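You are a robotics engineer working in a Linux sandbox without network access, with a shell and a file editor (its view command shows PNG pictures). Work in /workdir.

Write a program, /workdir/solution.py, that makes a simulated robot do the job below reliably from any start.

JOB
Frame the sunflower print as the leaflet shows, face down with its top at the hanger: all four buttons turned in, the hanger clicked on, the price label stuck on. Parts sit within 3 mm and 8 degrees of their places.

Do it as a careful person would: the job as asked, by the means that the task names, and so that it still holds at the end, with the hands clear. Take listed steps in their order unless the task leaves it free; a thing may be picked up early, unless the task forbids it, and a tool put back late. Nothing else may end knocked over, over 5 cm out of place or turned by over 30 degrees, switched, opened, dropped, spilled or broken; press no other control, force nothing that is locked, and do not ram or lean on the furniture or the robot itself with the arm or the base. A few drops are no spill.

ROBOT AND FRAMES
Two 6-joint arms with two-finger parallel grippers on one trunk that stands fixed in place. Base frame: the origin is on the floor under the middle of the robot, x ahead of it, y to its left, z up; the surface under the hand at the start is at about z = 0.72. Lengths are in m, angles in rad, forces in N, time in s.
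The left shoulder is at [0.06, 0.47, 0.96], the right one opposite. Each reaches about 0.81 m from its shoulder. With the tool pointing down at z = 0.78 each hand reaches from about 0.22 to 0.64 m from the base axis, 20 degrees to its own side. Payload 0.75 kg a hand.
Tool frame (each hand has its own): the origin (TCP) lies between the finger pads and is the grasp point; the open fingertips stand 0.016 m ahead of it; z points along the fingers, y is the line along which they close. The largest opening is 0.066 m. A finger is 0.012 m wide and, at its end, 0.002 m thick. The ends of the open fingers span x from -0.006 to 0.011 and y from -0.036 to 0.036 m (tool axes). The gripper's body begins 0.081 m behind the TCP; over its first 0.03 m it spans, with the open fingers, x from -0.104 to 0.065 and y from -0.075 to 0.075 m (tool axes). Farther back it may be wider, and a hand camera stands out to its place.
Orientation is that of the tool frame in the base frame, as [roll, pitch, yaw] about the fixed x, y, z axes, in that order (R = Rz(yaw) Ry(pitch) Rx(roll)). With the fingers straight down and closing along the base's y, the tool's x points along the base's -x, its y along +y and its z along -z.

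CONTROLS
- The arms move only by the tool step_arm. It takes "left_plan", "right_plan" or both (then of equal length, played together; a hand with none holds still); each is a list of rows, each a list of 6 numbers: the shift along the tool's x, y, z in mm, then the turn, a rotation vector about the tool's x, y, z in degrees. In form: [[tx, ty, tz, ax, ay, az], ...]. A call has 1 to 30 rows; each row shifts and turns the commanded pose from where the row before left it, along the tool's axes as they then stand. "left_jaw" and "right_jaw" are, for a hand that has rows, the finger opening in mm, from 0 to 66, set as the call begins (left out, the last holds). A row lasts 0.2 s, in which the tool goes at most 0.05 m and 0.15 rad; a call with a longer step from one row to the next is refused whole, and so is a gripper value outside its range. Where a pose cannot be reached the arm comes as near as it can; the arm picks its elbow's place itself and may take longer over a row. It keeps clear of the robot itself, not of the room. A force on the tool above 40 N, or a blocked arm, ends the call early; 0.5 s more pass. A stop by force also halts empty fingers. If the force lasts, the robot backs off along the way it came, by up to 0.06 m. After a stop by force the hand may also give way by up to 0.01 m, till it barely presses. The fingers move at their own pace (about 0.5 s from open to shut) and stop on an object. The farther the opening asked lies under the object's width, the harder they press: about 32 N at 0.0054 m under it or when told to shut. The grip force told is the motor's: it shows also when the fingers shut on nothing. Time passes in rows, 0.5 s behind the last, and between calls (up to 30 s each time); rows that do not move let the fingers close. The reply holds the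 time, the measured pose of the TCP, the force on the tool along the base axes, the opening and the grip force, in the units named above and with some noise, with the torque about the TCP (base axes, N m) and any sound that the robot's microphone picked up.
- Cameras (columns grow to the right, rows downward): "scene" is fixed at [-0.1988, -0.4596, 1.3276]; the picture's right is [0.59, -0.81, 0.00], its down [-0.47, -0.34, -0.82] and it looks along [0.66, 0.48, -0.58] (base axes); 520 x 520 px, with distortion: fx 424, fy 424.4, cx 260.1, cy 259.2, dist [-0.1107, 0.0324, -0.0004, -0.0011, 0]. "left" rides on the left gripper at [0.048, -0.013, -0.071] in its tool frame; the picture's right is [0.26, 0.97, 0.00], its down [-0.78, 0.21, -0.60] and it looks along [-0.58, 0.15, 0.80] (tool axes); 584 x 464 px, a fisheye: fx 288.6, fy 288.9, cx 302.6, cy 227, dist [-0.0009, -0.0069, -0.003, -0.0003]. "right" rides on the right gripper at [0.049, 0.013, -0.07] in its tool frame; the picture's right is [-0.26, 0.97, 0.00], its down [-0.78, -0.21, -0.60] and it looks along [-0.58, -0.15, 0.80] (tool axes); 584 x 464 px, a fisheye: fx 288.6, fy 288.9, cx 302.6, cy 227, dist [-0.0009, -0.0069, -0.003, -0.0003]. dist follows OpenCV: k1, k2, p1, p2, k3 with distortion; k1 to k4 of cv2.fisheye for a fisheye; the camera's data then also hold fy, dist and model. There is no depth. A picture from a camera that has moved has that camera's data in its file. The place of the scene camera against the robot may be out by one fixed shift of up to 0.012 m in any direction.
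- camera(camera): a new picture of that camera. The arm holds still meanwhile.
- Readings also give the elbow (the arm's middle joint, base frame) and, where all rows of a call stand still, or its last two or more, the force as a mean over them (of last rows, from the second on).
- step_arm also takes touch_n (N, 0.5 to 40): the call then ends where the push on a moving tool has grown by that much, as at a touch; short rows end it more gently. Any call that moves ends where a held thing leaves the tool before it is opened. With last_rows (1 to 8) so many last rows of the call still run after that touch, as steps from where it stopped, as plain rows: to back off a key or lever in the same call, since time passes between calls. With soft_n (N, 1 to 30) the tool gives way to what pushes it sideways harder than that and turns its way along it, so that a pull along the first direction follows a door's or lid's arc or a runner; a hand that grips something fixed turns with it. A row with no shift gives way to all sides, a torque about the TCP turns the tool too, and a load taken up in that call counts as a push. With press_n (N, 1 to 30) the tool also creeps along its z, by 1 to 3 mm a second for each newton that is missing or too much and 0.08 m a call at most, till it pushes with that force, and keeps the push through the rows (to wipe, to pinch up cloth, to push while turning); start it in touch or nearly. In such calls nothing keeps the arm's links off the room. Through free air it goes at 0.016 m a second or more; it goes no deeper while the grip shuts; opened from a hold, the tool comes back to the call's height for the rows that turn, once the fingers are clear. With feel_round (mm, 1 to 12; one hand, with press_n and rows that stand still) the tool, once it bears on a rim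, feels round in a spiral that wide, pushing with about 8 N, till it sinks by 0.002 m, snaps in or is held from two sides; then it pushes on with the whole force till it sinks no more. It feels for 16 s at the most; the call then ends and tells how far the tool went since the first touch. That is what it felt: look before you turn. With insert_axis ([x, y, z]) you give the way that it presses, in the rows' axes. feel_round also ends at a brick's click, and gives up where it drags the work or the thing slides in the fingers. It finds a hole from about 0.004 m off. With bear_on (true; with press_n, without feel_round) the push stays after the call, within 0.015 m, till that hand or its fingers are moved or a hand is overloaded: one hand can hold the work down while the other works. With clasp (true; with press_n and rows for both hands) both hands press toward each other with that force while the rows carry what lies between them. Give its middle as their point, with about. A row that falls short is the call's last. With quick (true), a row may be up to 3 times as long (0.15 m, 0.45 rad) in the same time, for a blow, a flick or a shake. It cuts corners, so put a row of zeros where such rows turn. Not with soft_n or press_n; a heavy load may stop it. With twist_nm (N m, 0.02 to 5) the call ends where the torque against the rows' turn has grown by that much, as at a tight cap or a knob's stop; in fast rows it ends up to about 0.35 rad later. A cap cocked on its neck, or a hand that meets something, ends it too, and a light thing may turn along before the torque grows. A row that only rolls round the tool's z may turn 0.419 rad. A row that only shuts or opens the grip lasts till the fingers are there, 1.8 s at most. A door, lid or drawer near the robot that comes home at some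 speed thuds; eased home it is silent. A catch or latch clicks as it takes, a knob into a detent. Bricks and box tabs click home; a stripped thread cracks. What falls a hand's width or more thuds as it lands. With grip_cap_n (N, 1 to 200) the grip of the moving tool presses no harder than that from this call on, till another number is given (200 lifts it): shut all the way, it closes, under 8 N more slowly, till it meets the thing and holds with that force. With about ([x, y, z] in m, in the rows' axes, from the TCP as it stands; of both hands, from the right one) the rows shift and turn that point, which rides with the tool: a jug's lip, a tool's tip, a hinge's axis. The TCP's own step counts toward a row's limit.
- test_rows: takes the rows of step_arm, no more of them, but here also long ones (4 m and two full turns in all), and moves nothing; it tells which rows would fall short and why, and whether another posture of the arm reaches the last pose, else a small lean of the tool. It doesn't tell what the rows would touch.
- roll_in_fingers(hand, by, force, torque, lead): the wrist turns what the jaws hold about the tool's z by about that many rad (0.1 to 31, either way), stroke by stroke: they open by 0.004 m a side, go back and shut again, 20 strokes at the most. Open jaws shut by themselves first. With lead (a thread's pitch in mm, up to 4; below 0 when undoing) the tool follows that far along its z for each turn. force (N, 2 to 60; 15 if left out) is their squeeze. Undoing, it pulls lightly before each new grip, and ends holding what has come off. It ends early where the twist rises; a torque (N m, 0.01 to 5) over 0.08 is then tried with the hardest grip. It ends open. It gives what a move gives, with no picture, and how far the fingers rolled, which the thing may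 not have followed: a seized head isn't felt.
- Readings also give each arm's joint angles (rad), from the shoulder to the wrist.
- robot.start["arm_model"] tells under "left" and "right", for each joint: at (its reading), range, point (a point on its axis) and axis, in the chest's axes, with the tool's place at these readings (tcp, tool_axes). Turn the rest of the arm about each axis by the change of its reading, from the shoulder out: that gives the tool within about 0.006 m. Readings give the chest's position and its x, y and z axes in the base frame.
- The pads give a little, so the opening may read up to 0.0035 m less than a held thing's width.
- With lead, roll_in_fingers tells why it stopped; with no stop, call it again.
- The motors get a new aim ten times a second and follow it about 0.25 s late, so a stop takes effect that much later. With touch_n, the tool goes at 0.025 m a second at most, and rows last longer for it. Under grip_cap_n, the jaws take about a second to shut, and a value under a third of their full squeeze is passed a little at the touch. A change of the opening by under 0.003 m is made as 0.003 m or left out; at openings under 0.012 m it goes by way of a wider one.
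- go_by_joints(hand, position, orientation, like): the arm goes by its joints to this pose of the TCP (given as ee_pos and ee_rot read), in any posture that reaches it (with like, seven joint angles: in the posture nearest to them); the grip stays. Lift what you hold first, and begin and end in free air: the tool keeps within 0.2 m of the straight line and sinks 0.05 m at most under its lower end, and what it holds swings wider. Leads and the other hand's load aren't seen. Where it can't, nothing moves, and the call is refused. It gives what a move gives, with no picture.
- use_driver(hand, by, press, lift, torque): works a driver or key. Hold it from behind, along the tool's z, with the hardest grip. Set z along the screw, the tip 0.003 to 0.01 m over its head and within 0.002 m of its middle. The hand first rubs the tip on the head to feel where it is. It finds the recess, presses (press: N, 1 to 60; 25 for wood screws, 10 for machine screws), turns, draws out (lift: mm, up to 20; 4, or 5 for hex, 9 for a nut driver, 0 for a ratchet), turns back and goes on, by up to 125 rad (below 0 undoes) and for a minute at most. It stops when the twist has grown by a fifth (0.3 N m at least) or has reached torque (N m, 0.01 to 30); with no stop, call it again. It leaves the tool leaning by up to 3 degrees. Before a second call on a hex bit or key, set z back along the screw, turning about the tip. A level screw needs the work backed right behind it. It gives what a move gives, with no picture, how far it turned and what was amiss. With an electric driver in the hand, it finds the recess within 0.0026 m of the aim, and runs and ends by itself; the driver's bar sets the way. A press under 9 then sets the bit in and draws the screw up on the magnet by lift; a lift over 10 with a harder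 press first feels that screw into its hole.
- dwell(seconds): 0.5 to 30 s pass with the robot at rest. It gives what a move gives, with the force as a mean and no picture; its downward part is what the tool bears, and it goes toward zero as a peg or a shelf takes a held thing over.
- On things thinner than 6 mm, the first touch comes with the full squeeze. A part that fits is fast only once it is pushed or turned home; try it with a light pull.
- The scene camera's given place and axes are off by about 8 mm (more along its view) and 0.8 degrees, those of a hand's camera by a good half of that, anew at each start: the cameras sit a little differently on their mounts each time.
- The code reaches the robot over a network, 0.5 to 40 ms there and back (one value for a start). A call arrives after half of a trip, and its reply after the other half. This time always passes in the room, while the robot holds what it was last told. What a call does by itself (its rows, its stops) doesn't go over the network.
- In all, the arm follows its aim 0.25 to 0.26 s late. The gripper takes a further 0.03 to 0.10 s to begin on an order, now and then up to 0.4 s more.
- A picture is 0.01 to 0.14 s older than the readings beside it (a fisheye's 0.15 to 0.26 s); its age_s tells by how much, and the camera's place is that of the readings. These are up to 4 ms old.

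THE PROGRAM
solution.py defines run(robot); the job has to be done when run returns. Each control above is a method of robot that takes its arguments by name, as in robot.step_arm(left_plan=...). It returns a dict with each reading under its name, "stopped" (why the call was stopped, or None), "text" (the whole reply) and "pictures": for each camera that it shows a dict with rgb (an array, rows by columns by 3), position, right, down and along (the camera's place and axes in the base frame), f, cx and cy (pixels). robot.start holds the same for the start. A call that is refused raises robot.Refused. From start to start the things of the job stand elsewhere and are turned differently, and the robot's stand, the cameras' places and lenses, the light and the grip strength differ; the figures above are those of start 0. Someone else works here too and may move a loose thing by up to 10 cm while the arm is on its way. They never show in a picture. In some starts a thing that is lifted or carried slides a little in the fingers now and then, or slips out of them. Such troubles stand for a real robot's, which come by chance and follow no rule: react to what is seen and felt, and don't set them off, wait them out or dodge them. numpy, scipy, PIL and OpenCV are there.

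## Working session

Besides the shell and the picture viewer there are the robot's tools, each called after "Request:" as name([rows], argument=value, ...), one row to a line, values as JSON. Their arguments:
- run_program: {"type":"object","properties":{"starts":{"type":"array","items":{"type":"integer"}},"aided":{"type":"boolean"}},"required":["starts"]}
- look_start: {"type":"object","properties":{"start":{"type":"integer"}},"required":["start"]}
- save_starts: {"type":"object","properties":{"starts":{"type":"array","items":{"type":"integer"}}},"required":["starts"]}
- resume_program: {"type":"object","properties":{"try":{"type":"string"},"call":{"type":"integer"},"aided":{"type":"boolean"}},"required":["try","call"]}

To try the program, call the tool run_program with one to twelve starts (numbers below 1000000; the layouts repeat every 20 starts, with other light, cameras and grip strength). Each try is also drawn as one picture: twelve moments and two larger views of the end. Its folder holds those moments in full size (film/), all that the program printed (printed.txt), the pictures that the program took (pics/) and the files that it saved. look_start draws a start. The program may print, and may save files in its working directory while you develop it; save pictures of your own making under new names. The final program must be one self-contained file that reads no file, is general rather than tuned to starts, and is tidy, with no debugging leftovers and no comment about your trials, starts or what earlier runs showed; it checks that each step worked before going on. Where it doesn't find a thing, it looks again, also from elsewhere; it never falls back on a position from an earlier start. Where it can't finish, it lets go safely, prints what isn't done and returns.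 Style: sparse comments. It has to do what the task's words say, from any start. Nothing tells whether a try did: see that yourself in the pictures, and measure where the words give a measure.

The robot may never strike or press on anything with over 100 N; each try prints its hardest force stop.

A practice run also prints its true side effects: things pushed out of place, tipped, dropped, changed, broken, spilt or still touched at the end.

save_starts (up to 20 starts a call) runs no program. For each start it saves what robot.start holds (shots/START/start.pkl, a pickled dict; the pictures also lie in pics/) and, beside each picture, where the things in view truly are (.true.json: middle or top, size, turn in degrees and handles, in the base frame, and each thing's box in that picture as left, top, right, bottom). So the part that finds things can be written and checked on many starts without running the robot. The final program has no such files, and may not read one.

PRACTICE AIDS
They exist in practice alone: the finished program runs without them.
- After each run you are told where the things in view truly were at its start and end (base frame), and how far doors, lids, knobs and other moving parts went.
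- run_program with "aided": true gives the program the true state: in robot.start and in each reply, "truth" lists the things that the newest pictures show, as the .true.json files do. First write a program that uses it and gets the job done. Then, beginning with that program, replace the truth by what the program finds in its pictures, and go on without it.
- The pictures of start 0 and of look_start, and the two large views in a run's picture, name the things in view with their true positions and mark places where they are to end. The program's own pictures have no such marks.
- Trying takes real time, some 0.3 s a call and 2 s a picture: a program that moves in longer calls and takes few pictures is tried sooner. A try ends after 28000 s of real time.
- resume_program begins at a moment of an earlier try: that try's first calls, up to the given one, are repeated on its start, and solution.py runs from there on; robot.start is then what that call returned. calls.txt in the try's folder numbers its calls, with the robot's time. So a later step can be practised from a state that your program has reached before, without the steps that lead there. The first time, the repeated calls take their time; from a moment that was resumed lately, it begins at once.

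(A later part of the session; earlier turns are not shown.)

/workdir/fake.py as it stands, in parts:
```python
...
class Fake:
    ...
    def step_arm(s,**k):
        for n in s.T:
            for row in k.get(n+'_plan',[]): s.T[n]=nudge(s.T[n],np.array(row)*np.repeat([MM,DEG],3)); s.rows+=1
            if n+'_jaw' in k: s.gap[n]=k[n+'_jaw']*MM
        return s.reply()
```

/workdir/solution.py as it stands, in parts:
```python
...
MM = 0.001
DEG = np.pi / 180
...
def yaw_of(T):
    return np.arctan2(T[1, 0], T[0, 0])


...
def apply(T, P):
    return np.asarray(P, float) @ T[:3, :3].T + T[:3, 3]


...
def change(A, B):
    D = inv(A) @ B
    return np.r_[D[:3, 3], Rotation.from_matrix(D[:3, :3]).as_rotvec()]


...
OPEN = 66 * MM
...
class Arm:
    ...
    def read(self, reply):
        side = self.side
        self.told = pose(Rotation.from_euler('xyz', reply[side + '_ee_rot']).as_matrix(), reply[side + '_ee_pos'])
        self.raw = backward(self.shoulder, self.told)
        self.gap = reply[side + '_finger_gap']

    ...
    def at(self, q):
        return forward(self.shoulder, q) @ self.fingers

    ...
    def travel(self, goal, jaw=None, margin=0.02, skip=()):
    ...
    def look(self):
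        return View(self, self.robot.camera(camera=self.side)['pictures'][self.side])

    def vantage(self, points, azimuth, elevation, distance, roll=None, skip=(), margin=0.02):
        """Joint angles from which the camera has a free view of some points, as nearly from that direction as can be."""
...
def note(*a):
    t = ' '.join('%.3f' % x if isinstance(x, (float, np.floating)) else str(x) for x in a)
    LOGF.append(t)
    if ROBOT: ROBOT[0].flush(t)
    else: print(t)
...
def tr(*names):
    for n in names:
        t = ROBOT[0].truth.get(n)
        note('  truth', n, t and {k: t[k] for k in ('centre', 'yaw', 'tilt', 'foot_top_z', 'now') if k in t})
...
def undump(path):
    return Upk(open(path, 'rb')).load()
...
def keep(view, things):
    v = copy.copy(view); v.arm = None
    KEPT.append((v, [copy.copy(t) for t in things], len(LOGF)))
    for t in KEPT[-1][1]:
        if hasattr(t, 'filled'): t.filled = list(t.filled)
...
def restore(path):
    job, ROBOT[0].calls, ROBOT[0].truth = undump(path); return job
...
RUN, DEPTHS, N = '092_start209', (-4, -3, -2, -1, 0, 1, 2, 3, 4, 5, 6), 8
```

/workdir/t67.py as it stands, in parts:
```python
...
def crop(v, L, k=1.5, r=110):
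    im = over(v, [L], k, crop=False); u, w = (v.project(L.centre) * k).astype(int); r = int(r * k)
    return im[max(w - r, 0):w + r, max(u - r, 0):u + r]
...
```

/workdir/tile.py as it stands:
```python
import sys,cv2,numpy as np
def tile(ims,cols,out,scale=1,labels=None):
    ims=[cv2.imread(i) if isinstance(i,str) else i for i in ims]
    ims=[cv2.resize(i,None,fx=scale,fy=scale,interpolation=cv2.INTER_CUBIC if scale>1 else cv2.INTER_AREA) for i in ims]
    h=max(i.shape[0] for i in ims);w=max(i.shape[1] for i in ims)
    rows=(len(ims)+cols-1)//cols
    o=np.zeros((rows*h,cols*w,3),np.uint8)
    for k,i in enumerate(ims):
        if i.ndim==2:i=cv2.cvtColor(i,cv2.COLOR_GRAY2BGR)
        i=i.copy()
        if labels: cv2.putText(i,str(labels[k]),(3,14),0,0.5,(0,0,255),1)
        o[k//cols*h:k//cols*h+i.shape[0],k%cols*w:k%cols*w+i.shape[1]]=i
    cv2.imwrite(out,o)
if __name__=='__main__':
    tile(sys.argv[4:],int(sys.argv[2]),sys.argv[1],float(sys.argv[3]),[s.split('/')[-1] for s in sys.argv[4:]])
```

```bash
cd /workdir && cat src/b_arm.py && cat sum.py from.sh build.sh strip.py
```

```text
# ---------------------------------------------------------------- the arms

UPPER, CRANK, FORE, HAND = np.hypot(0.3, 0.06), np.arctan2(0.06, 0.3), 0.3, 0.2
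LOWEST = np.array([-2.0, -1.7, 0.6, -2.98, 0.25, -2.98])
HIGHEST = np.array([2.0, 1.15, 2.95, 2.98, 2.12, 2.98])
EFFORT = np.array([1.0, 1.0, 1.0, 0.5, 0.5, 0.3])
PULSE_GAIN = np.array([0.4, 0.8, 0.5, 0.35, 0.35, 0.35])
PULSE_FLOOR = np.array([1.2, 1.3, 1.5, 0.4, 0.4, 0.4])
STIFFNESS = np.array([200.0, 200.0, 250.0, 45.0, 60.0, 10.0])
OPEN = 66 * MM
TIP = MM * np.array([4.0, 0.0, 16.0])

FINGER = [(16, -1.5, 9.5, 0, 2), (-26, -17, 17, 3, 20), (-55, -26, 33, 6, 31), (-81, -26, 33, 6, 42)]
PALM = [block(-32, 32, -75, 75, -115, -81), block(-104, 0, -28, 28, -150, -81),
        block(0, 66, -38, 38, -140, -72), block(-35, 35, -40, 40, -215, -115)]
FOREARM = block(-32, 32, -42, 42, -30, 300)
BLINKERS = [block(-26, 12, 31, 75, -40, 17), block(-26, 12, -75, -31, -40, 17)]
PEDESTAL = block(-75, 75, -75, 75, -240, 40)
DECK = block(-400, 182, -700, 700, 600, 842)


def hand_solids(gap):
    finger = [slab(a, b) + Y * gap / 2 for a, b in zip(FINGER, FINGER[1:])]
    return finger + [part * (1, -1, 1) for part in finger] + PALM


def lowest(T):
    """Midway between the fingertips' corners that lie lowest in this pose."""
    return TIP - X * 5.5 * MM * np.clip(20 * T[2, 0], -1, 1)


def links(shoulder, q):
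    """Place and axes of forearm and hand, for one set of joint angles or for many."""
    q = np.moveaxis(np.asarray(q), -1, 0)
    base = spin(2, q[0])
    elbow = shoulder + UPPER * (base @ spin(1, q[1] + CRANK))[..., 2]
    fore = base @ spin(1, q[1] + q[2])
    hand = fore @ spin(2, q[3]) @ spin(1, q[4]) @ spin(2, q[5])
    return fore, elbow, hand, elbow + FORE * fore[..., 2] + HAND * hand[..., 2]


def forward(shoulder, q):
    return pose(*links(shoulder, q)[2:])


def backward(shoulder, T):
    w = T[:3, 3] - HAND * T[:3, 2] - shoulder
    bend = np.arccos(np.clip((w @ w - UPPER ** 2 - FORE ** 2) / (2 * UPPER * FORE), -1, 1))
    lean = np.arctan2(np.hypot(w[0], w[1]), w[2]) - np.arctan2(FORE * np.sin(bend), UPPER + FORE * np.cos(bend))
    swing = np.arctan2(w[1], w[0])
    M = (spin(2, swing) @ spin(1, lean + bend)).T @ T[:3, :3]
    return np.array([swing, lean - CRANK, bend + CRANK, np.arctan2(M[1, 2], M[0, 2]),
                     np.arccos(np.clip(M[2, 2], -1, 1)), np.arctan2(M[2, 1], -M[2, 0])])


def leeway(q):
    return np.minimum(q - LOWEST, HIGHEST - q).min(-1)


def passable(path):
    """Whether the joints can go on from the first of these angles through the others."""
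    return leeway(np.array(path[1:])).min() > -0.07 and np.abs(np.diff(path, axis=0)).max() < 0.6


class Arm:
    """One arm. Poses are those of the real fingers: the readings corrected by what the camera has shown."""

    def __init__(self, robot, side, things):
        self.robot, self.side, self.things = robot, side, things
        self.sign = 1 if side == 'left' else -1
        self.shoulder = np.array([0.06, 0.47 * self.sign, 0.96])
        self.bias, self.floor = np.zeros(6), np.zeros((2, 6))
        self.other = self.load = self.source = None
        self.casts, self.level = [], 188.0
        self.jaw, self.snapped = OPEN, False
        self.read(robot.start)
        self.lens = inv(self.told) @ camera_pose(robot.start['pictures'][side])
        self.aim = self.told
        self.forget()

    def forget(self):
        """Drop the calibration."""
        self.offset, self.fingers, self.mount, self.outline = np.zeros(6), np.eye(4), self.lens, None

    def read(self, reply):
        side = self.side
        self.told = pose(Rotation.from_euler('xyz', reply[side + '_ee_rot']).as_matrix(), reply[side + '_ee_pos'])
        self.raw = backward(self.shoulder, self.told)
        self.gap = reply[side + '_finger_gap']

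    @property
    def q(self):
        return self.raw + self.offset

    @property
    def pose(self):
        return self.at(self.q)

    def at(self, q):
        return forward(self.shoulder, q) @ self.fingers

    def joints(self, T):
        return backward(self.shoulder, T @ inv(self.fingers))

    def solids(self):
        fore, elbow = links(self.shoulder, self.q)[:2]
        return [apply(self.pose, part) for part in hand_solids(self.gap)] + [apply(pose(fore, elbow), FOREARM)]

    def hull(self):
        return cKDTree(np.concatenate([skin(part, 0.025) for part in self.solids()]))

    def clearance(self, Q, skip=(), jaw=None, alone=False):
        """Least distance of arm and load from the room and the other arm, for each set of joint angles."""
        fore, elbow, hand, tcp = links(self.shoulder, np.atleast_2d(Q))
        local = [skin(part, 0.025) for part in hand_solids(self.jaw if jaw is None else jaw)]
        thing, grip = self.load or (None, None)
        if thing:
            local += [apply(grip, skin(part, 0.025)) for part in thing.solids]
        local = apply(self.fingers, np.concatenate(local))
        P = np.concatenate([local @ hand.transpose(0, 2, 1) + tcp[:, None],
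                            skin(FOREARM, 0.05) @ fore.transpose(0, 2, 1) + elbow[:, None]], 1).astype(np.float32)
        room = P[..., 2].min(1) - TABLE
        blocks = [(t.pose, part) for t in self.things if t.known and t is not thing and t not in skip
                  for part in t.bulk]
        blocks += [(pose(p=arm.shoulder), PEDESTAL) for arm in (self, self.other)] + [(shift(), DECK)]
        for T, part in blocks:
            room = np.minimum(room, outside(part, apply(inv(T), P)).min(1))
        if alone:
            return room
        return np.minimum(room, self.other.hull().query(P, distance_upper_bound=0.08)[0].min(1) - 0.015)

    def sync(self):
        """Make the commanded pose a known one."""
        for x, z in ((0, 0), (10, 10), (-10, 10), (20, 30)):
            T = shift(x * MM, 0, z * MM) @ forward(self.shoulder, self.raw - self.drag(self.q)[0])
            try:
                self.hear(self.robot.go_by_joints(hand=self.side, position=T[:3, 3].tolist(),
                                                  orientation=Rotation.from_matrix(T[:3, :3]).as_euler('xyz').tolist()))
            except self.robot.Refused:
                continue
            self.aim = T
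            return
        raise Trouble('the %s arm is stuck' % self.side)

    def hear(self, reply):
        self.read(reply)
        self.other.read(reply)
        if any(line.startswith('heard') and 'snap' in line for line in reply['text'].splitlines()):
            self.snapped = self.other.snapped = True

    def play(self, aims, jaw=None):
        """Send joint aims as rows. Tells whether all of them ran."""
        self.jaw = self.jaw if jaw is None else jaw
        rows, poses = [], [self.aim]
        for q in aims:
            last = poses[-1]
            whole = change(last, forward(self.shoulder, q - self.offset))
            parts = int(max(length(whole[:3]) / 0.048, length(whole[3:]) / 0.145)) + 1
            poses += [nudge(last, whole * (k + 1) / parts) for k in range(parts)]
        for a, b in zip(poses, poses[1:]):
            rows.append((change(a, b) / np.repeat([MM, DEG], 3)).tolist())
        for k in range(0, len(rows), 30):
            try:
                reply = self.robot.step_arm(**{self.side + '_plan': rows[k:k + 30], self.side + '_jaw': self.jaw / MM})
            except self.robot.Refused as refusal:
                raise Trouble('the %s arm refused a move: %s' % (self.side, refusal)) from refusal
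            self.hear(reply)
            self.aim = poses[min(k + 30, len(rows))]
            if reply['stopped'] or 'out of reach' in reply['text']:
                self.sync()
                return False
        return True

    def drag(self, q):
        """How far the joints sag past their aims at these angles, and how far friction holds them back."""
        fore, _, hand, tcp = links(np.zeros(3), q)
        reach, lever = length((tcp - 0.1 * hand[:, 2])[:2]), np.cross(hand[:, 2], -Z)
        sag = [-1.4, 60 * reach - 2, 3, 10 * lever @ fore[:, 2], 6 * lever @ fore @ spin(2, q[3])[:, 1], 0]
        return MM * np.array(sag) + self.bias, MM * np.array([2.5, 7 + 28 * reach, 6.8, 1.8, 3.3, 2.5])

    def follow(self, path, jaw=None, free=True):
        """Run through joint angles, each aim led by the friction that the joint has to overcome.
        Moves through free air also refine the estimate of the sag."""
        path = np.array([self.q] + list(path))
        ahead = path[np.minimum(np.arange(1, len(path)) + 1, len(path) - 1)]
        behind = path[np.maximum(np.arange(1, len(path)) - 3, 0)]
        lead = np.tanh((ahead - behind) / (3 * MM))
        sag, friction = np.moveaxis([self.drag(q) for q in path[1:]], 1, 0)
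        aims = path[1:] - sag + friction * lead
        done = self.play(list(aims) + [aims[-1], path[-1] - sag[-1]], jaw)
        if done and free:
            self.bias += 0.4 * np.clip(self.q - path[-1], -0.012, 0.012) * np.abs(lead[-1])
        return done

    def line(self, goal, step=0.01, jaw=None, free=True):
        return self.through(between([self.pose, goal], step), jaw, free)

    def through(self, poses, jaw=None, free=True):
        path = [self.joints(T) for T in poses]
        if not passable([self.q, *path]):
            raise Trouble('the %s arm cannot follow that line' % self.side)
        return self.follow(path, jaw, free)

    def jacobian(self, point=TIP):
        q = self.q
        return np.array([apply(self.at(q + 1e-4 * e), point) - apply(self.at(q), point) for e in np.eye(6)]).T / 1e-4

    def strain(self, force):
        """How far the joints' aims must lie past their angles for the fingertips to push with that force."""
        give = force @ self.jacobian() / STIFFNESS
        return give + np.clip(give, -self.drag(self.q)[1], self.drag(self.q)[1])

    def press(self, forces):
        """Push down where the fingertips rest, harder and harder until something snaps."""
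        rest = self.q - self.drag(self.q)[0]
        for force in forces:
            if not self.play([rest + self.strain(-Z * force)] * 5) or self.snapped:
                break
        self.play([rest] * 2)

    def grip(self, jaw, rows=3):
        self.play([self.q - self.drag(self.q)[0]] * rows, jaw)

    def settle(self, goal, point=TIP, within=0.5 * MM, tries=8):
        """Work a point of the hand onto its place by short pulses, which move a sticking joint a little."""
        for _ in range(tries):
            q, miss = self.q, apply(goal, point) - apply(self.pose, point)
            wrist = (self.joints(goal) - q)[3:]
            wrist[np.abs(wrist) < 6 * MM] = 0
            if length(miss) < within and not wrist.any():
                break
            J = self.jacobian(point)
            want = np.r_[np.linalg.solve(J[:, :3], miss - J[:, 3:] @ wrist), wrist]
            step = np.clip(want, -0.02, 0.02) * (np.abs(want) * length(J.T) > within / 2.5)
            step[3:] = np.clip(wrist, -0.02, 0.02)
            way, (sag, friction) = ((step > 0).astype(int), np.arange(6)), self.drag(q)
            pulse = np.sign(step) * np.maximum(PULSE_FLOOR * friction + self.floor[way], 0) + step / PULSE_GAIN
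            if not self.play([q - sag + pulse, q - sag + step]):
                break
            short = np.abs(step) - (self.q - q) * np.sign(step)
            self.floor[way] = np.clip(self.floor[way] + np.clip(0.5 * short / PULSE_GAIN, -0.004, 0.004), -0.012, 0.012)

    def route(self, goal, margin, skip=()):
        """Corners of a free way in joint space, from a roadmap whose edges are checked on demand."""
        ends = np.array([self.q, goal])
        slack = np.maximum(margin - self.clearance(ends, skip) + 2 * MM, 0)

        def free(a, b):
            Q = np.linspace(a, b, int(length((b - a) * EFFORT) / 0.03) + 3)
            near = np.exp(-length((Q[:, None] - ends) * EFFORT) / 0.15) @ slack
            return (self.clearance(Q, skip) > margin - near).all()

        if free(*ends):
            return ends
        random = np.random.default_rng(0)
        for spread in (0.25, 0.5, 0.9):
            mix = random.uniform(size=(150, 1))
            nodes = mix * ends[0] + (1 - mix) * ends[1] + random.normal(size=(150, 6)) * spread
            nodes = nodes[leeway(nodes) > 0]
            nodes = np.r_[ends, nodes[self.clearance(nodes, skip) > margin + 0.01]]
            cost = length((nodes[:, None] - nodes) * EFFORT) + 0.1
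            cost[0, 1] = cost[1, 0] = np.inf
            sound = set()
            for _ in range(120):
                far, before = dijkstra(cost, indices=1, return_predecessors=True)
                if np.isinf(far[0]):
                    break
                way = [0]
                while way[-1] != 1:
                    way.append(before[way[-1]])
                for a, b in zip(way, way[1:]):
                    if (a, b) not in sound and not free(nodes[a], nodes[b]):
                        cost[a, b] = cost[b, a] = np.inf
                        break
                    sound.add((a, b))
                else:
                    return nodes[way]
        raise Trouble('no free way for the %s arm' % self.side)

    def travel(self, goal, jaw=None, margin=0.02, skip=()):
        self.jaw = self.jaw if jaw is None else jaw
        if leeway(goal) < -0.05:
            raise Trouble('the %s arm cannot reach that far' % self.side)
        for _ in range(2):
            corners = self.route(goal, margin, skip)
            path, pace = [], 0.07 if self.load else 0.1
            for a, b in zip(corners, corners[1:]):
                n = int(length((b - a) * np.maximum(EFFORT, 0.8)) / pace * 1.25) + 2
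                s = np.arange(1, n + 1) / n
                path += list(a + (s - 0.1 * np.sin(2 * np.pi * s))[:, None] * (b - a))
            if self.follow(path) or np.abs(self.q - goal).max() < 0.06:
                return
        raise Trouble('the %s arm was stopped on its way' % self.side)

    def park(self):
        home = self.joints(facing(-Z, Y, (0.3, 0.38 * self.sign, 0.99)))
        if np.abs(self.q - home).max() > 0.1:
            self.travel(home)

    def ease(self, poses, skip=(), jaw=None, margin=0.008):
        """How comfortably the arm passes through these poses; below zero if it cannot."""
        Q = np.array([self.joints(T) for T in poses])
        spare = leeway(Q).min()
        if spare < 0 or np.abs(np.diff(Q, axis=0)).max(initial=0) > 1.5:
            return -1.0
        room = self.clearance(Q, skip, jaw, alone=True).min() - margin
        return min(spare, 0.5) + 15 * min(room, 0.02) if room > 0 else room

    def look(self):
        return View(self, self.robot.camera(camera=self.side)['pictures'][self.side])

    def vantage(self, points, azimuth, elevation, distance, roll=None, skip=(), margin=0.02):
        """Joint angles from which the camera has a free view of some points, as nearly from that direction as can be."""
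        camera = inv(self.fingers) @ self.mount
        sight = inv(facing(SIGHT, Y, camera[:3, 3]))
        points = np.atleast_2d(points)
        middle, wanted, now = points.mean(0), heading(azimuth, elevation), self.q
        rival, options = self.other.hull(), []
        for da, de, far in itertools.product((0, -20, 20, -45, 45, -80, 80), (0, -12, 12, -25), (1, 1.25, 1.6)):
            way = heading(azimuth + da * DEG, elevation + de * DEG)
            eye = middle + way * distance * far
            if rival.query(np.linspace(eye, middle + 0.04 * way, 12))[0].min() < 0.02:
                continue
            for angle in np.arange(0, 360, 30) * DEG:
                T = facing(-way, heading(angle, 0), eye) @ sight
                q = self.joints(T)
                if leeway(q) > 0:
                    rays = unit(apply(inv(T @ camera), points))
                    hidden = shadowed(apply(inv(T), points), camera[:3, 3], BLINKERS)
                    hidden |= (rays[:, 2] < 0.6) | (np.abs(rays[:, 1]) > 0.65)
                    cost = 2.5 * length(way - wanted) + 1.5 * (far - 1) + 3 * max(0.25 - leeway(q), 0) + 4 * hidden.mean()
                    cost += 0.15 * length((q - now) * EFFORT) + (0 if roll is None else 0.3 * abs(q[5] - roll))
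                    options.append((cost, q))
        Q = np.array([q for _, q in sorted(options, key=lambda option: option[0])])
        for k in range(0, len(Q), 40):
            free = self.clearance(Q[k:k + 40], skip) > margin
            if free.any():
                return Q[k + free.argmax()]
        raise Trouble('the %s camera finds no place to look from' % self.side)
import re,glob,sys
for run in sorted(glob.glob('/workdir/runs/%s_start*'%sys.argv[1])):
    T=open(run+'/notes.txt').read(); L=T.split('\n')
    pr=open(run+'/printed.txt').read().strip().replace('\n',' | ')
    def g(p): return re.findall(p,T)
    lab=g(r'true in frame price label (\[.*?\]) (\S+) (\d+)'); han=g(r'true in frame picture hanger (\[.*?\]) (\S+) (\d+)')
    w=[re.search(r'\] \[(.*?)\]',a[a.index('watch'):]).group(1).split()[:4] for a,b in zip(L,L[1:]) if '] watch' in a and 'picture hanger' in b]
    print(run.split('start')[1],'t',g(r'(\d+)s\]')[-1],'scoop',g(r'scoop (\d+)'),'flat',g(r'flat (\S+)'),'miss',[re.sub(' +',' ',m) for m in g(r'label miss \S+ (\[.*?\])')],'\n    label',lab[-1:],'hanger',han[-1:],'grip',w[:1],'gaps',[x for x in g(r'\] gap (\S+)\n')],'stops',len(g('STOPPED')),'short',len(g('SHORT')),'\n    ',pr[:400])
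#!/bin/bash
# from.sh run checkpoint first last
cd /workdir
./build.sh from
echo "RUN, CP, FIRST, LAST = '$1', '$2', $3, $4" >> solution.py
grep "dumped $2\$" runs/$1/notes.txt
#!/bin/bash
# build.sh [experiment]
cd /workdir
if [ -n "$1" ]; then cat src/[a-z]*.py dev/dbg.py dev/$1.py > solution.py; else python strip.py; fi
python -m py_compile solution.py
import ast, glob, sys
text = ''.join(open(f).read() for f in sorted(glob.glob('/workdir/src/[a-z]*.py')))
drop = set()
for node in ast.walk(ast.parse(text)):
    if isinstance(node, ast.Expr) and isinstance(node.value, ast.Call) and getattr(node.value.func, 'id', '') in ('note', 'keep', 'tr', 'trh', 'trl', 'checkpoint'):
        drop |= set(range(node.lineno - 1, node.end_lineno))
open('/workdir/solution.py', 'w').write(''.join(l for k, l in enumerate(text.splitlines(True)) if k not in drop))
```

```bash
cd /workdir && cat dev/pin.py; echo ------; cat dev/peek2.py; echo ------; cat dev/dbg.py; echo -----; cat dev/from.py; grep -n "dumped" runs/092_start209/notes.txt | tail -8; sed -n '415,445p' runs/092_start209/calls.txt | cut -c1-150
```

```text
def scooped(job, arm):
    label, slopes = job.label, np.arange(64, 81, 2) * DEG
    slope = next((slope for slope in slopes if arm.ease(scoop_way(label, slope), [job.feeder], OPEN, -3 * MM) > 0), slopes[-1])
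    arm.travel(arm.joints(scoop_way(label, slope)[0]), OPEN, 0.008)
    spot_label(job, arm.look(), 0.015)
    _, beside, start, *rise = scoop_way(label, slope, 0)
    arm.through(between([arm.pose, beside, start], 0.005))
    arm.settle(start, TIP + Y * OPEN / 2, MM)
    arm.through(between([start, *rise], 0.002), free=False)
    gaps = np.linspace(OPEN, 0, 7)
    for jaw, gap in zip(gaps, gaps[1:]):
        hold = scooping(label, slope, 24 - 15 * np.cos(slope), 15 * np.sin(slope), gap)
        arm.line(hold, jaw=jaw, free=False)
    return hold
def state():
    t = ROBOT[0].truth['price label']; return (round(t['centre'][0] * 1000), round(t['centre'][1] * 1000), round(t['foot_top_z'][1] * 1000), t['tilt'])
@experiment
def run(robot):
    job = restore('/workdir/runs/%s/step19.pkl' % RUN); arm = job.right
    find_label(job, arm)
    hold = scooped(job, arm)
    for dz in DEPTHS:
        goal = hold @ shift(z=dz * MM)
        arm.line(goal, free=False); arm.settle(goal, tries=3)
        out = []
        for k in range(N):
            before = state(); arm.grip(0); shut = state()
            if k == 0: keep(arm.look(), [])
            arm.grip(0.011); out.append((before[2], shut[2:]))
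            if state()[2] < before[2] - 2: break
        note('dz', dz, (apply(inv(hold) @ arm.pose, TIP) / MM).round(1), out, state())
        if len(out) < N: keep(arm.look(), []); break
------
@experiment
def run(robot):
    job = restore('/workdir/runs/092_start209/label_taken.pkl'); arm = job.right
    arm.read(robot.start); note(arm.gap / MM)
    keep(arm.look(), []); tr('price label')
    for k in (8, 20, 40):
        arm.read(robot.step_arm(right_plan=[[0] * 6] * 3, right_jaw=k)); note(arm.gap / MM)
        keep(arm.look(), []); tr('price label')
------


# ---- development only
import pickle, time
np.set_printoptions(precision=4, suppress=True, linewidth=170)
LOGF = []
def note(*a):
    t = ' '.join('%.3f' % x if isinstance(x, (float, np.floating)) else str(x) for x in a)
    LOGF.append(t)
    if ROBOT: ROBOT[0].flush(t)
    else: print(t)
ROBOT = []
class Spy:
    def __init__(s, robot):
        s.r = robot; s.start = robot.start; s.Refused = robot.Refused; s.calls = 0; s.truth = {}; s.last = robot.start; s.t = robot.start.get('time', 0); s.f = open('notes.txt', 'w'); ROBOT[:] = [s]; s.take(robot.start)
    def flush(s, t): s.f.write('[%d %.0fs] %s\n' % (s.calls, s.t, t)); s.f.flush()
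    def take(s, r):
        s.t = r.get('time', s.t)
        for th in r.get('truth') or []:
            n = th['name']
            if n == 'sheet holder':
                near = [k for k, t in s.truth.items() if k.startswith(n) and length(np.subtract(t['centre'], th['centre'])[:2]) < 0.05]
                n = near[0] if near else n + str(len(s.truth))
            old = s.truth.get(n)
            if old and length(np.subtract(old['centre'], th['centre'])) > 0.012 and 'button' not in n: s.flush('  moved %s %s %s -> %s %s tilt %s' % (n, old['centre'], old.get('yaw'), th['centre'], th.get('yaw'), th.get('tilt'))) if hasattr(s, 'f') else 0
            s.truth[n] = th
    def __getattr__(s, n):
        f = getattr(s.r, n)
        def g(*a, **k):
            r = f(*a, **k); s.calls += 1; s.take(r)
            if n != 'camera': s.prev, s.last = s.last, r
            if r.get('stopped'): s.flush('STOPPED ' + str(r['stopped'])[:150])
            if 'out of reach' in r.get('text', '') and n != 'test_rows': s.flush('SHORT ' + r['text'][r['text'].index('out of reach'):][:150])
            for l in r.get('text', '').splitlines():
                if l.startswith('heard'): s.flush('SOUND ' + l[:100])
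            return r
        return g
def tr(*names):
    for n in names:
        t = ROBOT[0].truth.get(n)
        note('  truth', n, t and {k: t[k] for k in ('centre', 'yaw', 'tilt', 'foot_top_z', 'now') if k in t})
class Pk(pickle.Pickler):
    def persistent_id(s, o):
        if isinstance(o, Spy): return 'robot'
        if isinstance(o, (type, type(note))) and globals().get(o.__name__) is o and o.__module__ == Spy.__module__: return 'c:' + o.__name__
    def reducer_override(s, o):
        if globals().get(type(o).__name__) is type(o) and type(o).__module__ == Spy.__module__:
            d = dict(o.__dict__)
            if isinstance(o, View): d['rgb'] = np.clip(d['rgb'].round(), 0, 255).astype(np.uint8) if d['arm'] is None else d['rgb'].astype(np.float16)
            import copyreg
            return copyreg._reconstructor, (type(o), object, None), d
        return NotImplemented
class Upk(pickle.Unpickler):
    def persistent_load(s, p): return (ROBOT[0] if ROBOT else None) if p == 'robot' else globals()[p[2:]]
def dump(o, name):
    with open(name + '.pkl', 'wb') as f: Pk(f).dump(o)
    if ROBOT: note('dumped', name)
def undump(path):
    return Upk(open(path, 'rb')).load()
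def fix(views):
    for v in views: v.rgb = v.rgb.astype(np.float32)
    return views
LAGS = []
_play = Arm.play
def play(self, aims, jaw=None):
    q0 = self.q; r = _play(self, aims, jaw)
    LAGS.append((self.side, q0, np.array(aims), self.q, ROBOT[0].last.get(self.side + '_ft_force') if ROBOT else 0)); return r
Arm.play = play
import copy
KEPT = []
def keep(view, things):
    v = copy.copy(view); v.arm = None
    KEPT.append((v, [copy.copy(t) for t in things], len(LOGF)))
    for t in KEPT[-1][1]:
        if hasattr(t, 'filled'): t.filled = list(t.filled)
def checkpoint(job, name):
    dump((job, ROBOT[0].calls, ROBOT[0].truth), name)
def restore(path):
    job, ROBOT[0].calls, ROBOT[0].truth = undump(path); return job
def experiment(body):
    def run(robot):
        robot = Spy(robot)
        try: body(robot)
        except Exception as e:
            note('CRASH', type(e).__name__, e, [(f.name, f.lineno) for f in traceback.extract_tb(e.__traceback__)][2:])
        finally: dump(KEPT, 'kept'); dump(LAGS, 'lags')
    return run
def trh(sheet):
    hs = [t for n, t in ROBOT[0].truth.items() if n.startswith('sheet holder')]
    if not hs: return
    t = min(hs, key=lambda t: length(np.array(t['centre'])[:2] - sheet.holder.pose[:2, 3]))
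    note('  holder', t['centre'], t['yaw'], t['tilt'])
def trl(name='price label'):
    if name not in ROBOT[0].truth: return
    h, f = ROBOT[0].truth[name], ROBOT[0].truth['picture frame']
    note('  true in frame', name, (apply(inv(flat(*f['centre'][:2], f['yaw'] * DEG)), h['centre']) / MM).round(1), h['yaw'] - f['yaw'], h['tilt'], h['foot_top_z'], f['centre'], f['yaw'])
def extra(r): return [l for l in r['text'].split('\n') if l[:4] not in ('left', 'righ', 'ches', 'time', 'stop')]
_settle = Arm.settle
def settle(self, goal, point=TIP, *a, **k):
    _settle(self, goal, point, *a, **k); note('settle', length(apply(goal, point) - apply(self.pose, point)) / MM)
Arm.settle = settle
import traceback
-----
@experiment
def run(robot):
    job = restore('/workdir/runs/%s/%s.pkl' % (RUN, CP))
    steps = agenda(job)
    for k, (_, step, *things) in list(enumerate(steps))[FIRST:LAST + 1]:
        attempt(job, step, *things)
        checkpoint(job, 'step%d' % k)
    note('END')
260:[289 659s] dumped step17
290:[337 746s] dumped hanger_taken
328:[405 828s] dumped step18
335:[419 861s] dumped step19
349:[434 890s] dumped label_taken
366:[451 942s] dumped label_laid
424:[515 1108s] dumped kept
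425:[515 1108s] dumped lags
415 849.7 s step_arm
416 851.0 s step_arm
417 852.7 s step_arm
418 859.3 s step_arm
419 861.4 s step_arm
420 865.3 s step_arm
421 865.3 s camera
422 870.7 s step_arm
423 870.7 s camera
424 873.5 s step_arm
425 878.0 s step_arm
426 878.0 s camera
427 879.1 s step_arm
428 880.2 s step_arm
429 881.4 s step_arm
430 882.5 s step_arm
431 883.6 s step_arm
432 884.7 s step_arm
433 885.8 s step_arm
434 889.9 s step_arm
435 896.2 s step_arm
436 903.0 s step_arm
437 903.0 s camera
438 903.1 s camera
439 904.0 s camera
440 906.9 s step_arm
441 911.8 s step_arm
442 911.8 s camera
443 918.4 s step_arm
444 921.3 s step_arm
445 926.8 s step_arm
```

```bash
cd /workdir && cat > dev/pin2.py <<'EOF'
@experiment
def run(robot):
    job = restore('/workdir/runs/%s/label_taken.pkl' % RUN); arm = job.right; left = job.left
    arm.read(robot.start); left.read(robot.start); arm.load = None
    label = job.label
    tab = apply(label.pose, MM * np.array([0, -18, 14]))
    if SIDE:
        left.travel(left.vantage(tab, yaw_of(label.pose) + SIDE * DEG, 15 * DEG, 0.13, margin=0.008), OPEN, 0.008)
    def shot():
        keep(arm.look(), [])
        if SIDE: keep(left.look(), [])
        tr('price label')
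    shot()
    for k in JAWS:
        arm.read(robot.step_arm(right_plan=[[0] * 6] * 3, right_jaw=k)); note(arm.gap / MM)
        shot()
EOF
./build.sh pin2; echo "RUN, SIDE, JAWS = '092_start209', 0, (0,)" >> solution.py; cat kl.py; grep -n "label" runs/092_start209/notes.txt | sed -n 1,14p | cut -c1-220
```

```text
from lib import *
import sys
# kl.py run call [call..] : show kept views logged at these calls
run = glob.glob('/workdir/runs/%s' % sys.argv[1])[0]
K = undump(run + '/kept.pkl'); lines = [l for l in open(run + '/notes.txt').read().split('\n') if l.startswith('[') and not any(w in l for w in ('] STOPPED', '] SHORT', '] SOUND', ']   moved'))]
a = [x for x in sys.argv[2:] if x[0] != '-']; k = float(a[0]); cols = int(a[1]); want = [int(x) for x in a[2:]]
ims, labs = [], []
for i, (v, things, n) in enumerate(K):
    c = int(lines[max(n - 1, 0)][1:].split()[0])
    if c in want:
        fix([v]); things = [t for t in things if hasattr(t, 'edges')]
        ims.append(over(v, things if '-n' not in sys.argv else [], k, crop='-c' in sys.argv and bool(things) and '-n' not in sys.argv)); labs.append('%d:%d' % (i, c))
print(labs); show(ims, cols, labels=labs)
30:[42 106s] stock label feeder 0.714 [ 0.35 -0.29] -120.000
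336:[421 865s] label 0.870 1.000 [ 0.3122 -0.2704  0.7963] -114.327
337:[421 865s]   truth price label {'centre': [0.307, -0.269, 0.795], 'yaw': -114.0, 'tilt': 0, 'foot_top_z': [0.795, 0.796]}
339:[423 871s] label 0.845 1.000 [ 0.3113 -0.2694  0.7963] -114.511
340:[423 871s]   truth price label {'centre': [0.307, -0.269, 0.795], 'yaw': -114.0, 'tilt': 0, 'foot_top_z': [0.795, 0.796]}
343:[425 878s]   moved price label [0.307, -0.269, 0.795] -114.0 -> [0.312, -0.272, 0.806] -114.0 tilt 0
345:[426 878s]   truth price label {'centre': [0.312, -0.272, 0.806], 'yaw': -114.0, 'tilt': 0, 'foot_top_z': [0.795, 0.817]}
346:[434 890s]   moved price label [0.316, -0.271, 0.806] -114.0 -> [0.331, -0.28, 0.866] -114.0 tilt 40
347:[434 890s] label gap 0.000
348:[434 890s]   truth price label {'centre': [0.331, -0.28, 0.866], 'yaw': -114.0, 'tilt': 40, 'foot_top_z': [0.843, 0.89]}
349:[434 890s] dumped label_taken
350:[435 896s]   moved price label [0.331, -0.28, 0.866] -114.0 -> [0.495, 0.0, 0.799] -89.0 tilt 21
352:[438 903s]   true in frame price label [-4.7 17.1 79. ] 0.000 21 [0.786, 0.812] [0.477, -0.005, 0.728] -89.000
354:[440 907s]   moved price label [0.494, 0.0, 0.799] -89.0 -> [0.495, 0.0, 0.769] -88.0 tilt 34
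```

Request:
resume_program(try="092_start209", call=432, aided=true)

```text
start 209: the program ran to its end; ended at 886 s after 3 calls; force stops 0; side effects: framing label is still touched; picture: runs/095_start209/film.png
truly, at the start (base frame, m): picture frame middle [0.379, -0.011, 0.728], turned -56.0 degrees; glass pane middle [0.441, 0.328, 0.802], turned -109.0 degrees; window mat middle [0.584, -0.29, 0.802], turned -83.0 degrees; sunflower print middle [0.581, 0.412, 0.802], turned -66.0 degrees; backing board middle [0.632, -0.136, 0.802], turned -102.0 degrees; price label middle [0.307, -0.269, 0.795], turned -114.0 degrees; picture hanger middle [0.283, 0.252, 0.725], turned -67.0 degrees; label feeder middle [0.349, -0.288, 0.757], turned -114.0 degrees; top turn button middle [0.337, -0.102, 0.741], turned to 0.0 degrees (shut 0.0, open 90.0); right turn button middle [0.411, -0.062, 0.741], turned to 0.0 degrees (shut 0.0, open 90.0); left turn button middle [0.347, 0.041, 0.741], turned to 0.0 degrees (shut 0.0, open 90.0); bottom turn button middle [0.439, 0.053, 0.741], turned to 0.0 degrees (shut 0.0, open 90.0); sheet holder middle [0.583, -0.29, 0.731], turned -83.0 degrees; hanger block middle [0.34, 0.34, 0.729], turned -90.0 degrees; sheet holder middle [0.443, 0.327, 0.731], turned -109.0 degrees; sheet holder middle [0.632, -0.136, 0.731], turned -102.0 degrees
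truly, at the end (base frame, m): picture frame middle [0.477, -0.005, 0.728], turned -89.0 degrees; backing board middle [0.476, -0.004, 0.733], turned -89.0 degrees; price label middle [0.316, -0.272, 0.806], turned -115.0 degrees; picture hanger middle [0.385, -0.006, 0.738], turned 91.0 degrees; label feeder middle [0.349, -0.288, 0.757], turned -114.0 degrees; top turn button middle [0.401, -0.047, 0.741], turned to 90.0 degrees (shut 0.0, open 90.0); hanger block middle [0.34, 0.34, 0.729], turned -90.0 degrees; right turn button middle [0.465, -0.056, 0.741], turned to 90.0 degrees (shut 0.0, open 90.0); sheet holder middle [0.442, 0.327, 0.731], turned -109.0 degrees; sheet holder middle [0.583, -0.29, 0.731], turned -82.0 degrees; sheet holder middle [0.617, -0.131, 0.731], turned -100.0 degrees; left turn button middle [0.488, 0.046, 0.741], turned to 90.0 degrees (shut 0.0, open 90.0); sheet holder middle [0.583, 0.413, 0.731], turned -66.0 degrees
truly, parts that move: top turn button turns from 0 (shut) to 90 (open) degrees: 0 at the start, 0 to 90 on the way, 90 at the end; right turn button turns from 0 (shut) to 90 (open) degrees: 0 at the start, 0 to 90 on the way, 90 at the end; left turn button turns from 0 (shut) to 90 (open) degrees: 0 at the start, 0 to 90 on the way, 90 at the end; bottom turn button turns from 0 (shut) to 90 (open) degrees: 0 at the start, 0 to 90 on the way, 90 at the end
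```

```bash
cd /workdir && cat runs/095_start209/notes.txt | cut -c1-200; rm -f v/a.png; python kl.py 095_start209 1 2 1 3 -n; ls runs/095_start209/pics
```

```text
[435 885s]   moved price label [0.331, -0.28, 0.866] -114.0 -> [0.315, -0.272, 0.806] -115.0 tilt 16
[435 885s]   truth price label {'centre': [0.315, -0.272, 0.806], 'yaw': -115.0, 'tilt': 16, 'foot_top_z': [0.795, 0.816]}
[436 886s] 0.000
[437 886s]   truth price label {'centre': [0.316, -0.272, 0.806], 'yaw': -115.0, 'tilt': 10, 'foot_top_z': [0.795, 0.816]}
[437 886s] dumped kept
[437 886s] dumped lags
[]
485_right.json
485_right.png
487_right.json
487_right.pngTraceback (most recent call last):
  File "/workdir/kl.py", line 13, in <module>
    print(labs); show(ims, cols, labels=labs)
                 ~~~~^^^^^^^^^^^^^^^^^^^^^^^^
  File "/workdir/lib.py", line 4, in show
    def show(ims,cols=1,out='/workdir/v/a.png',scale=1,labels=None): tile([np.ascontiguousarray(np.clip(i,0,255).astype(np.uint8)[...,::-1]) if i.ndim==3 else np.clip(i,0,255).astype(np.uint8) for i in ims],cols,out,scale,labels)
                                                                     ~~~~^^^^^^^^^^^^^^^^^^^^^^^^^^^^^^^^^^^^^^^^^^^^^^^^^^^^^^^^^^^^^^^^^^^^^^^^^^^^^^^^^^^^^^^^^^^^^^^^^^^^^^^^^^^^^^^^^^^^^^^^^^^^^^^^^^^^^^^^^^^^^^^^^^^^^^^^^^^^
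  File "/workdir/tile.py", line 5, in tile
    h=max(i.shape[0] for i in ims);w=max(i.shape[1] for i in ims)
ValueError: max() iterable argument is empty
```

```bash
cd /workdir && cat > crop.py <<'EOF'
import sys, glob, cv2, numpy as np
from tile import tile
# crop.py x0 y0 x1 y1 scale cols files...
x0,y0,x1,y1=map(int,sys.argv[1:5]); s=float(sys.argv[5]); cols=int(sys.argv[6])
fs=[f for p in sys.argv[7:] for f in sorted(glob.glob(p))]
ims=[cv2.resize(cv2.imread(f)[y0:y1,x0:x1],None,fx=s,fy=s,interpolation=cv2.INTER_CUBIC) for f in fs]
tile(ims,cols,'/workdir/v/a.png',1,[f.split('/')[1][:12]+' '+f.split('/')[-1][:3] for f in fs])
EOF
rm -f v/a.png; python crop.py 180 100 420 340 2 2 'runs/095_start209/pics/*.png'
```

```text
(no output)
```

View /workdir/v/a.png

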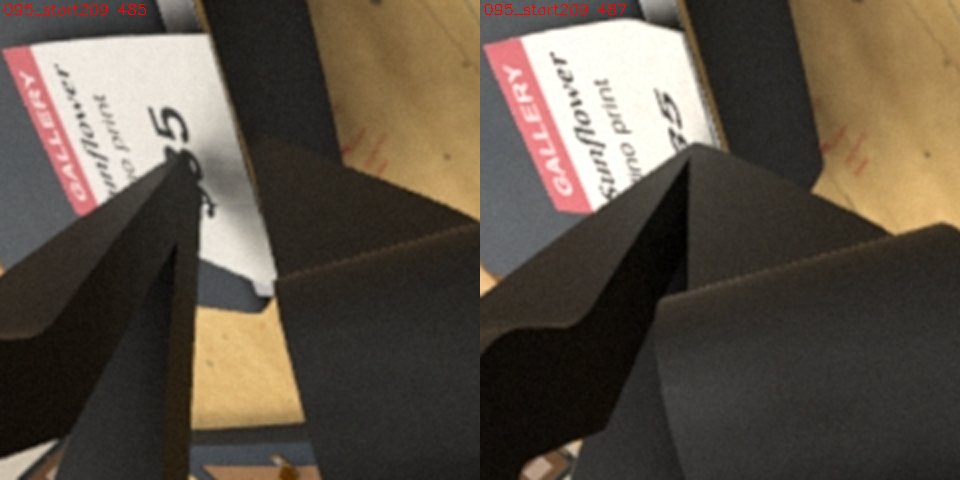

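```bash
cd /workdir && ./build.sh pin2; echo "RUN, SIDE, JAWS = '092_start209', 0, (11, 20)" >> solution.py; python - <<'EOF'
from lib import *
L = undump('/workdir/runs/092_start209/lags.pkl')
j,_,_ = undump('/workdir/runs/092_start209/label_taken.pkl')
arm = j.right
k = [i for i,l in enumerate(L) if l[0]=='right' and np.allclose(l[3], arm.q)]
print(k)
for i in range(k[0]-4,k[0]+1):
    s,q0,aims,q1,f = L[i]
    T0,T1,A = arm.at(q0),arm.at(q1),arm.at(aims[-1])
    print(i,len(aims),(change(T0,T1)/np.repeat([MM,DEG],3)).round(1),'aim',(change(T1,A)/np.repeat([MM,DEG],3)).round(1),f)
EOF
```

```text
[301]
297 3 [ 1.9  6.4 -0.5 -0.1 -0.  -0.1] aim [-6.5 -2.4 -5.9  0.4 -0.9  0.5] [-0.1, -2.6, -0.9]
298 3 [-1.4  6.   0.1 -0.   0.   0. ] aim [-5.1 -2.8 -6.   0.4 -0.9  0.5] [0.0, 1.1, -0.7]
299 3 [-0.   4.3 -0.2 -0.2  0.   0.2] aim [-5.1 -1.5 -5.8  0.6 -0.9  0.3] [-1.8, -1.7, -0.1]
300 3 [-0.4 -0.4 -0.3  0.1 -0.1 -0.4] aim [-5.  -2.3 -6.3  0.3 -1.1  1.1] [0.5, -0.6, -0.2]
301 18 [  1.3 -53.6 -56.6   0.   -0.1  -0.1] aim [-4.6 -3.1 -6.2  0.6 -0.8  0.8] [0.5, 0.4, -1.0]
```

Request:
resume_program(try="092_start209", call=433, aided=true)

```text
start 209: the program ran to its end; ended at 888 s after 5 calls; force stops 0; side effects: framing label is still touched; picture: runs/096_start209/film.png
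truly, at the start (base frame, m): picture frame middle [0.379, -0.011, 0.728], turned -56.0 degrees; glass pane middle [0.441, 0.328, 0.802], turned -109.0 degrees; window mat middle [0.584, -0.29, 0.802], turned -83.0 degrees; sunflower print middle [0.581, 0.412, 0.802], turned -66.0 degrees; backing board middle [0.632, -0.136, 0.802], turned -102.0 degrees; price label middle [0.307, -0.269, 0.795], turned -114.0 degrees; picture hanger middle [0.283, 0.252, 0.725], turned -67.0 degrees; label feeder middle [0.349, -0.288, 0.757], turned -114.0 degrees; top turn button middle [0.337, -0.102, 0.741], turned to 0.0 degrees (shut 0.0, open 90.0); right turn button middle [0.411, -0.062, 0.741], turned to 0.0 degrees (shut 0.0, open 90.0); left turn button middle [0.347, 0.041, 0.741], turned to 0.0 degrees (shut 0.0, open 90.0); bottom turn button middle [0.439, 0.053, 0.741], turned to 0.0 degrees (shut 0.0, open 90.0); sheet holder middle [0.583, -0.29, 0.731], turned -83.0 degrees; hanger block middle [0.34, 0.34, 0.729], turned -90.0 degrees; sheet holder middle [0.443, 0.327, 0.731], turned -109.0 degrees; sheet holder middle [0.632, -0.136, 0.731], turned -102.0 degrees
truly, at the end (base frame, m): picture frame middle [0.477, -0.005, 0.728], turned -89.0 degrees; backing board middle [0.476, -0.004, 0.733], turned -89.0 degrees; price label middle [0.308, -0.268, 0.803], turned -114.0 degrees; picture hanger middle [0.385, -0.006, 0.738], turned 91.0 degrees; label feeder middle [0.349, -0.288, 0.757], turned -114.0 degrees; top turn button middle [0.401, -0.047, 0.741], turned to 90.0 degrees (shut 0.0, open 90.0); hanger block middle [0.34, 0.34, 0.729], turned -90.0 degrees; right turn button middle [0.465, -0.056, 0.741], turned to 90.0 degrees (shut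 0.0, open 90.0); sheet holder middle [0.442, 0.327, 0.731], turned -109.0 degrees; sheet holder middle [0.583, -0.29, 0.731], turned -82.0 degrees; sheet holder middle [0.617, -0.131, 0.731], turned -100.0 degrees; left turn button middle [0.488, 0.046, 0.741], turned to 90.0 degrees (shut 0.0, open 90.0); bottom turn button middle [0.553, 0.006, 0.741], turned to 90.0 degrees (shut 0.0, open 90.0); sheet holder middle [0.583, 0.413, 0.731], turned -66.0 degrees
truly, parts that move: top turn button turns from 0 (shut) to 90 (open) degrees: 0 at the start, 0 to 90 on the way, 90 at the end; right turn button turns from 0 (shut) to 90 (open) degrees: 0 at the start, 0 to 90 on the way, 90 at the end; left turn button turns from 0 (shut) to 90 (open) degrees: 0 at the start, 0 to 90 on the way, 90 at the end; bottom turn button turns from 0 (shut) to 90 (open) degrees: 0 at the start, 0 to 90 on the way, 90 at the end
```

```bash
cd /workdir && cat runs/096_start209/notes.txt | cut -c1-200; rm -f v/a.png; python crop.py 180 100 420 340 1.8 3 'runs/096_start209/pics/*.png'
```

```text
[435 886s]   moved price label [0.331, -0.28, 0.866] -114.0 -> [0.316, -0.271, 0.806] -114.0 tilt 10
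[435 886s]   truth price label {'centre': [0.316, -0.271, 0.806], 'yaw': -114.0, 'tilt': 10, 'foot_top_z': [0.795, 0.816]}
[436 887s] 10.900
[437 887s]   truth price label {'centre': [0.311, -0.27, 0.804], 'yaw': -114.0, 'tilt': 7, 'foot_top_z': [0.795, 0.813]}
[438 888s] 20.000
[439 888s]   truth price label {'centre': [0.308, -0.268, 0.803], 'yaw': -114.0, 'tilt': 4, 'foot_top_z': [0.795, 0.812]}
[439 888s] dumped kept
[439 888s] dumped lags
```

View /workdir/v/a.png

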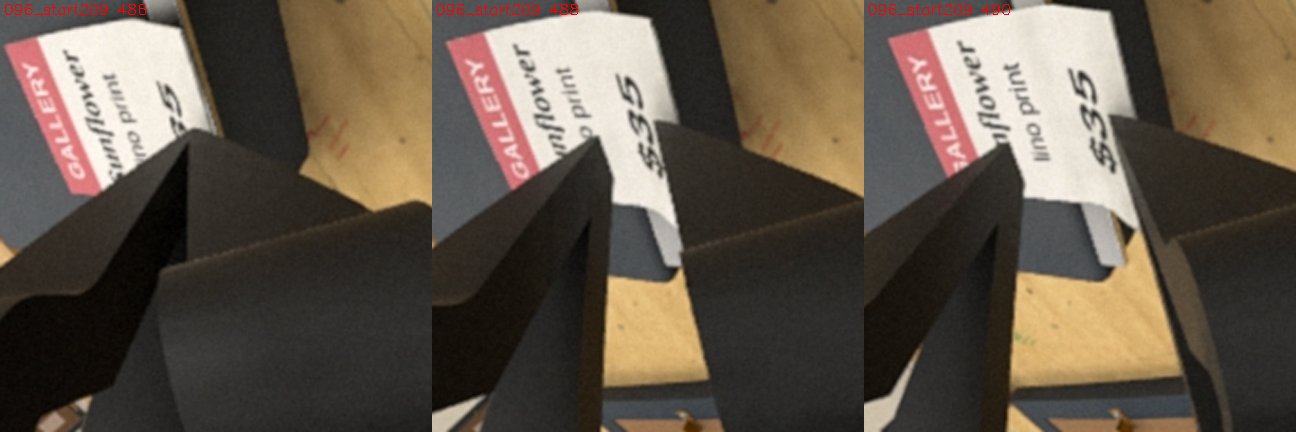

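```bash
cd /workdir && ./build.sh pin2; echo "RUN, SIDE, JAWS = '092_start209', 0, (0, 11, 20)" >> solution.py
```

```text
(no output)
```

Request:
resume_program(try="092_start209", call=432, aided=true)

```text
start 209: the program ran to its end; ended at 889 s after 7 calls; force stops 0; side effects: framing label is still touched; picture: runs/097_start209/film.png
truly, at the start (base frame, m): picture frame middle [0.379, -0.011, 0.728], turned -56.0 degrees; glass pane middle [0.441, 0.328, 0.802], turned -109.0 degrees; window mat middle [0.584, -0.29, 0.802], turned -83.0 degrees; sunflower print middle [0.581, 0.412, 0.802], turned -66.0 degrees; backing board middle [0.632, -0.136, 0.802], turned -102.0 degrees; price label middle [0.307, -0.269, 0.795], turned -114.0 degrees; picture hanger middle [0.283, 0.252, 0.725], turned -67.0 degrees; label feeder middle [0.349, -0.288, 0.757], turned -114.0 degrees; top turn button middle [0.337, -0.102, 0.741], turned to 0.0 degrees (shut 0.0, open 90.0); right turn button middle [0.411, -0.062, 0.741], turned to 0.0 degrees (shut 0.0, open 90.0); left turn button middle [0.347, 0.041, 0.741], turned to 0.0 degrees (shut 0.0, open 90.0); bottom turn button middle [0.439, 0.053, 0.741], turned to 0.0 degrees (shut 0.0, open 90.0); sheet holder middle [0.583, -0.29, 0.731], turned -83.0 degrees; hanger block middle [0.34, 0.34, 0.729], turned -90.0 degrees; sheet holder middle [0.443, 0.327, 0.731], turned -109.0 degrees; sheet holder middle [0.632, -0.136, 0.731], turned -102.0 degrees
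truly, at the end (base frame, m): picture frame middle [0.477, -0.005, 0.728], turned -89.0 degrees; backing board middle [0.476, -0.004, 0.733], turned -89.0 degrees; price label middle [0.308, -0.269, 0.803], turned -115.0 degrees; picture hanger middle [0.385, -0.006, 0.738], turned 91.0 degrees; label feeder middle [0.349, -0.288, 0.757], turned -114.0 degrees; top turn button middle [0.401, -0.047, 0.741], turned to 90.0 degrees (shut 0.0, open 90.0); hanger block middle [0.34, 0.34, 0.729], turned -90.0 degrees; right turn button middle [0.465, -0.056, 0.741], turned to 90.0 degrees (shut 0.0, open 90.0); sheet holder middle [0.442, 0.327, 0.731], turned -109.0 degrees; sheet holder middle [0.583, -0.29, 0.731], turned -82.0 degrees; sheet holder middle [0.617, -0.131, 0.731], turned -100.0 degrees; left turn button middle [0.488, 0.046, 0.741], turned to 90.0 degrees (shut 0.0, open 90.0); bottom turn button middle [0.553, 0.006, 0.741], turned to 90.0 degrees (shut 0.0, open 90.0); sheet holder middle [0.583, 0.413, 0.731], turned -66.0 degrees
truly, parts that move: top turn button turns from 0 (shut) to 90 (open) degrees: 0 at the start, 0 to 90 on the way, 90 at the end; right turn button turns from 0 (shut) to 90 (open) degrees: 0 at the start, 0 to 90 on the way, 90 at the end; left turn button turns from 0 (shut) to 90 (open) degrees: 0 at the start, 0 to 90 on the way, 90 at the end; bottom turn button turns from 0 (shut) to 90 (open) degrees: 0 at the start, 0 to 90 on the way, 90 at the end
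```

```bash
cd /workdir && grep truth runs/097_start209/notes.txt | cut -c1-200;  ./build.sh pin2; echo "RUN, SIDE, JAWS = '092_start209', 0, (7, 3.5, 0, 11, 20)" >> solution.py
```

```text
[435 885s]   truth price label {'centre': [0.315, -0.272, 0.806], 'yaw': -115.0, 'tilt': 16, 'foot_top_z': [0.795, 0.816]}
[437 886s]   truth price label {'centre': [0.316, -0.272, 0.806], 'yaw': -115.0, 'tilt': 10, 'foot_top_z': [0.795, 0.816]}
[439 887s]   truth price label {'centre': [0.311, -0.27, 0.804], 'yaw': -115.0, 'tilt': 7, 'foot_top_z': [0.795, 0.813]}
[441 889s]   truth price label {'centre': [0.308, -0.269, 0.803], 'yaw': -115.0, 'tilt': 3, 'foot_top_z': [0.795, 0.811]}
```

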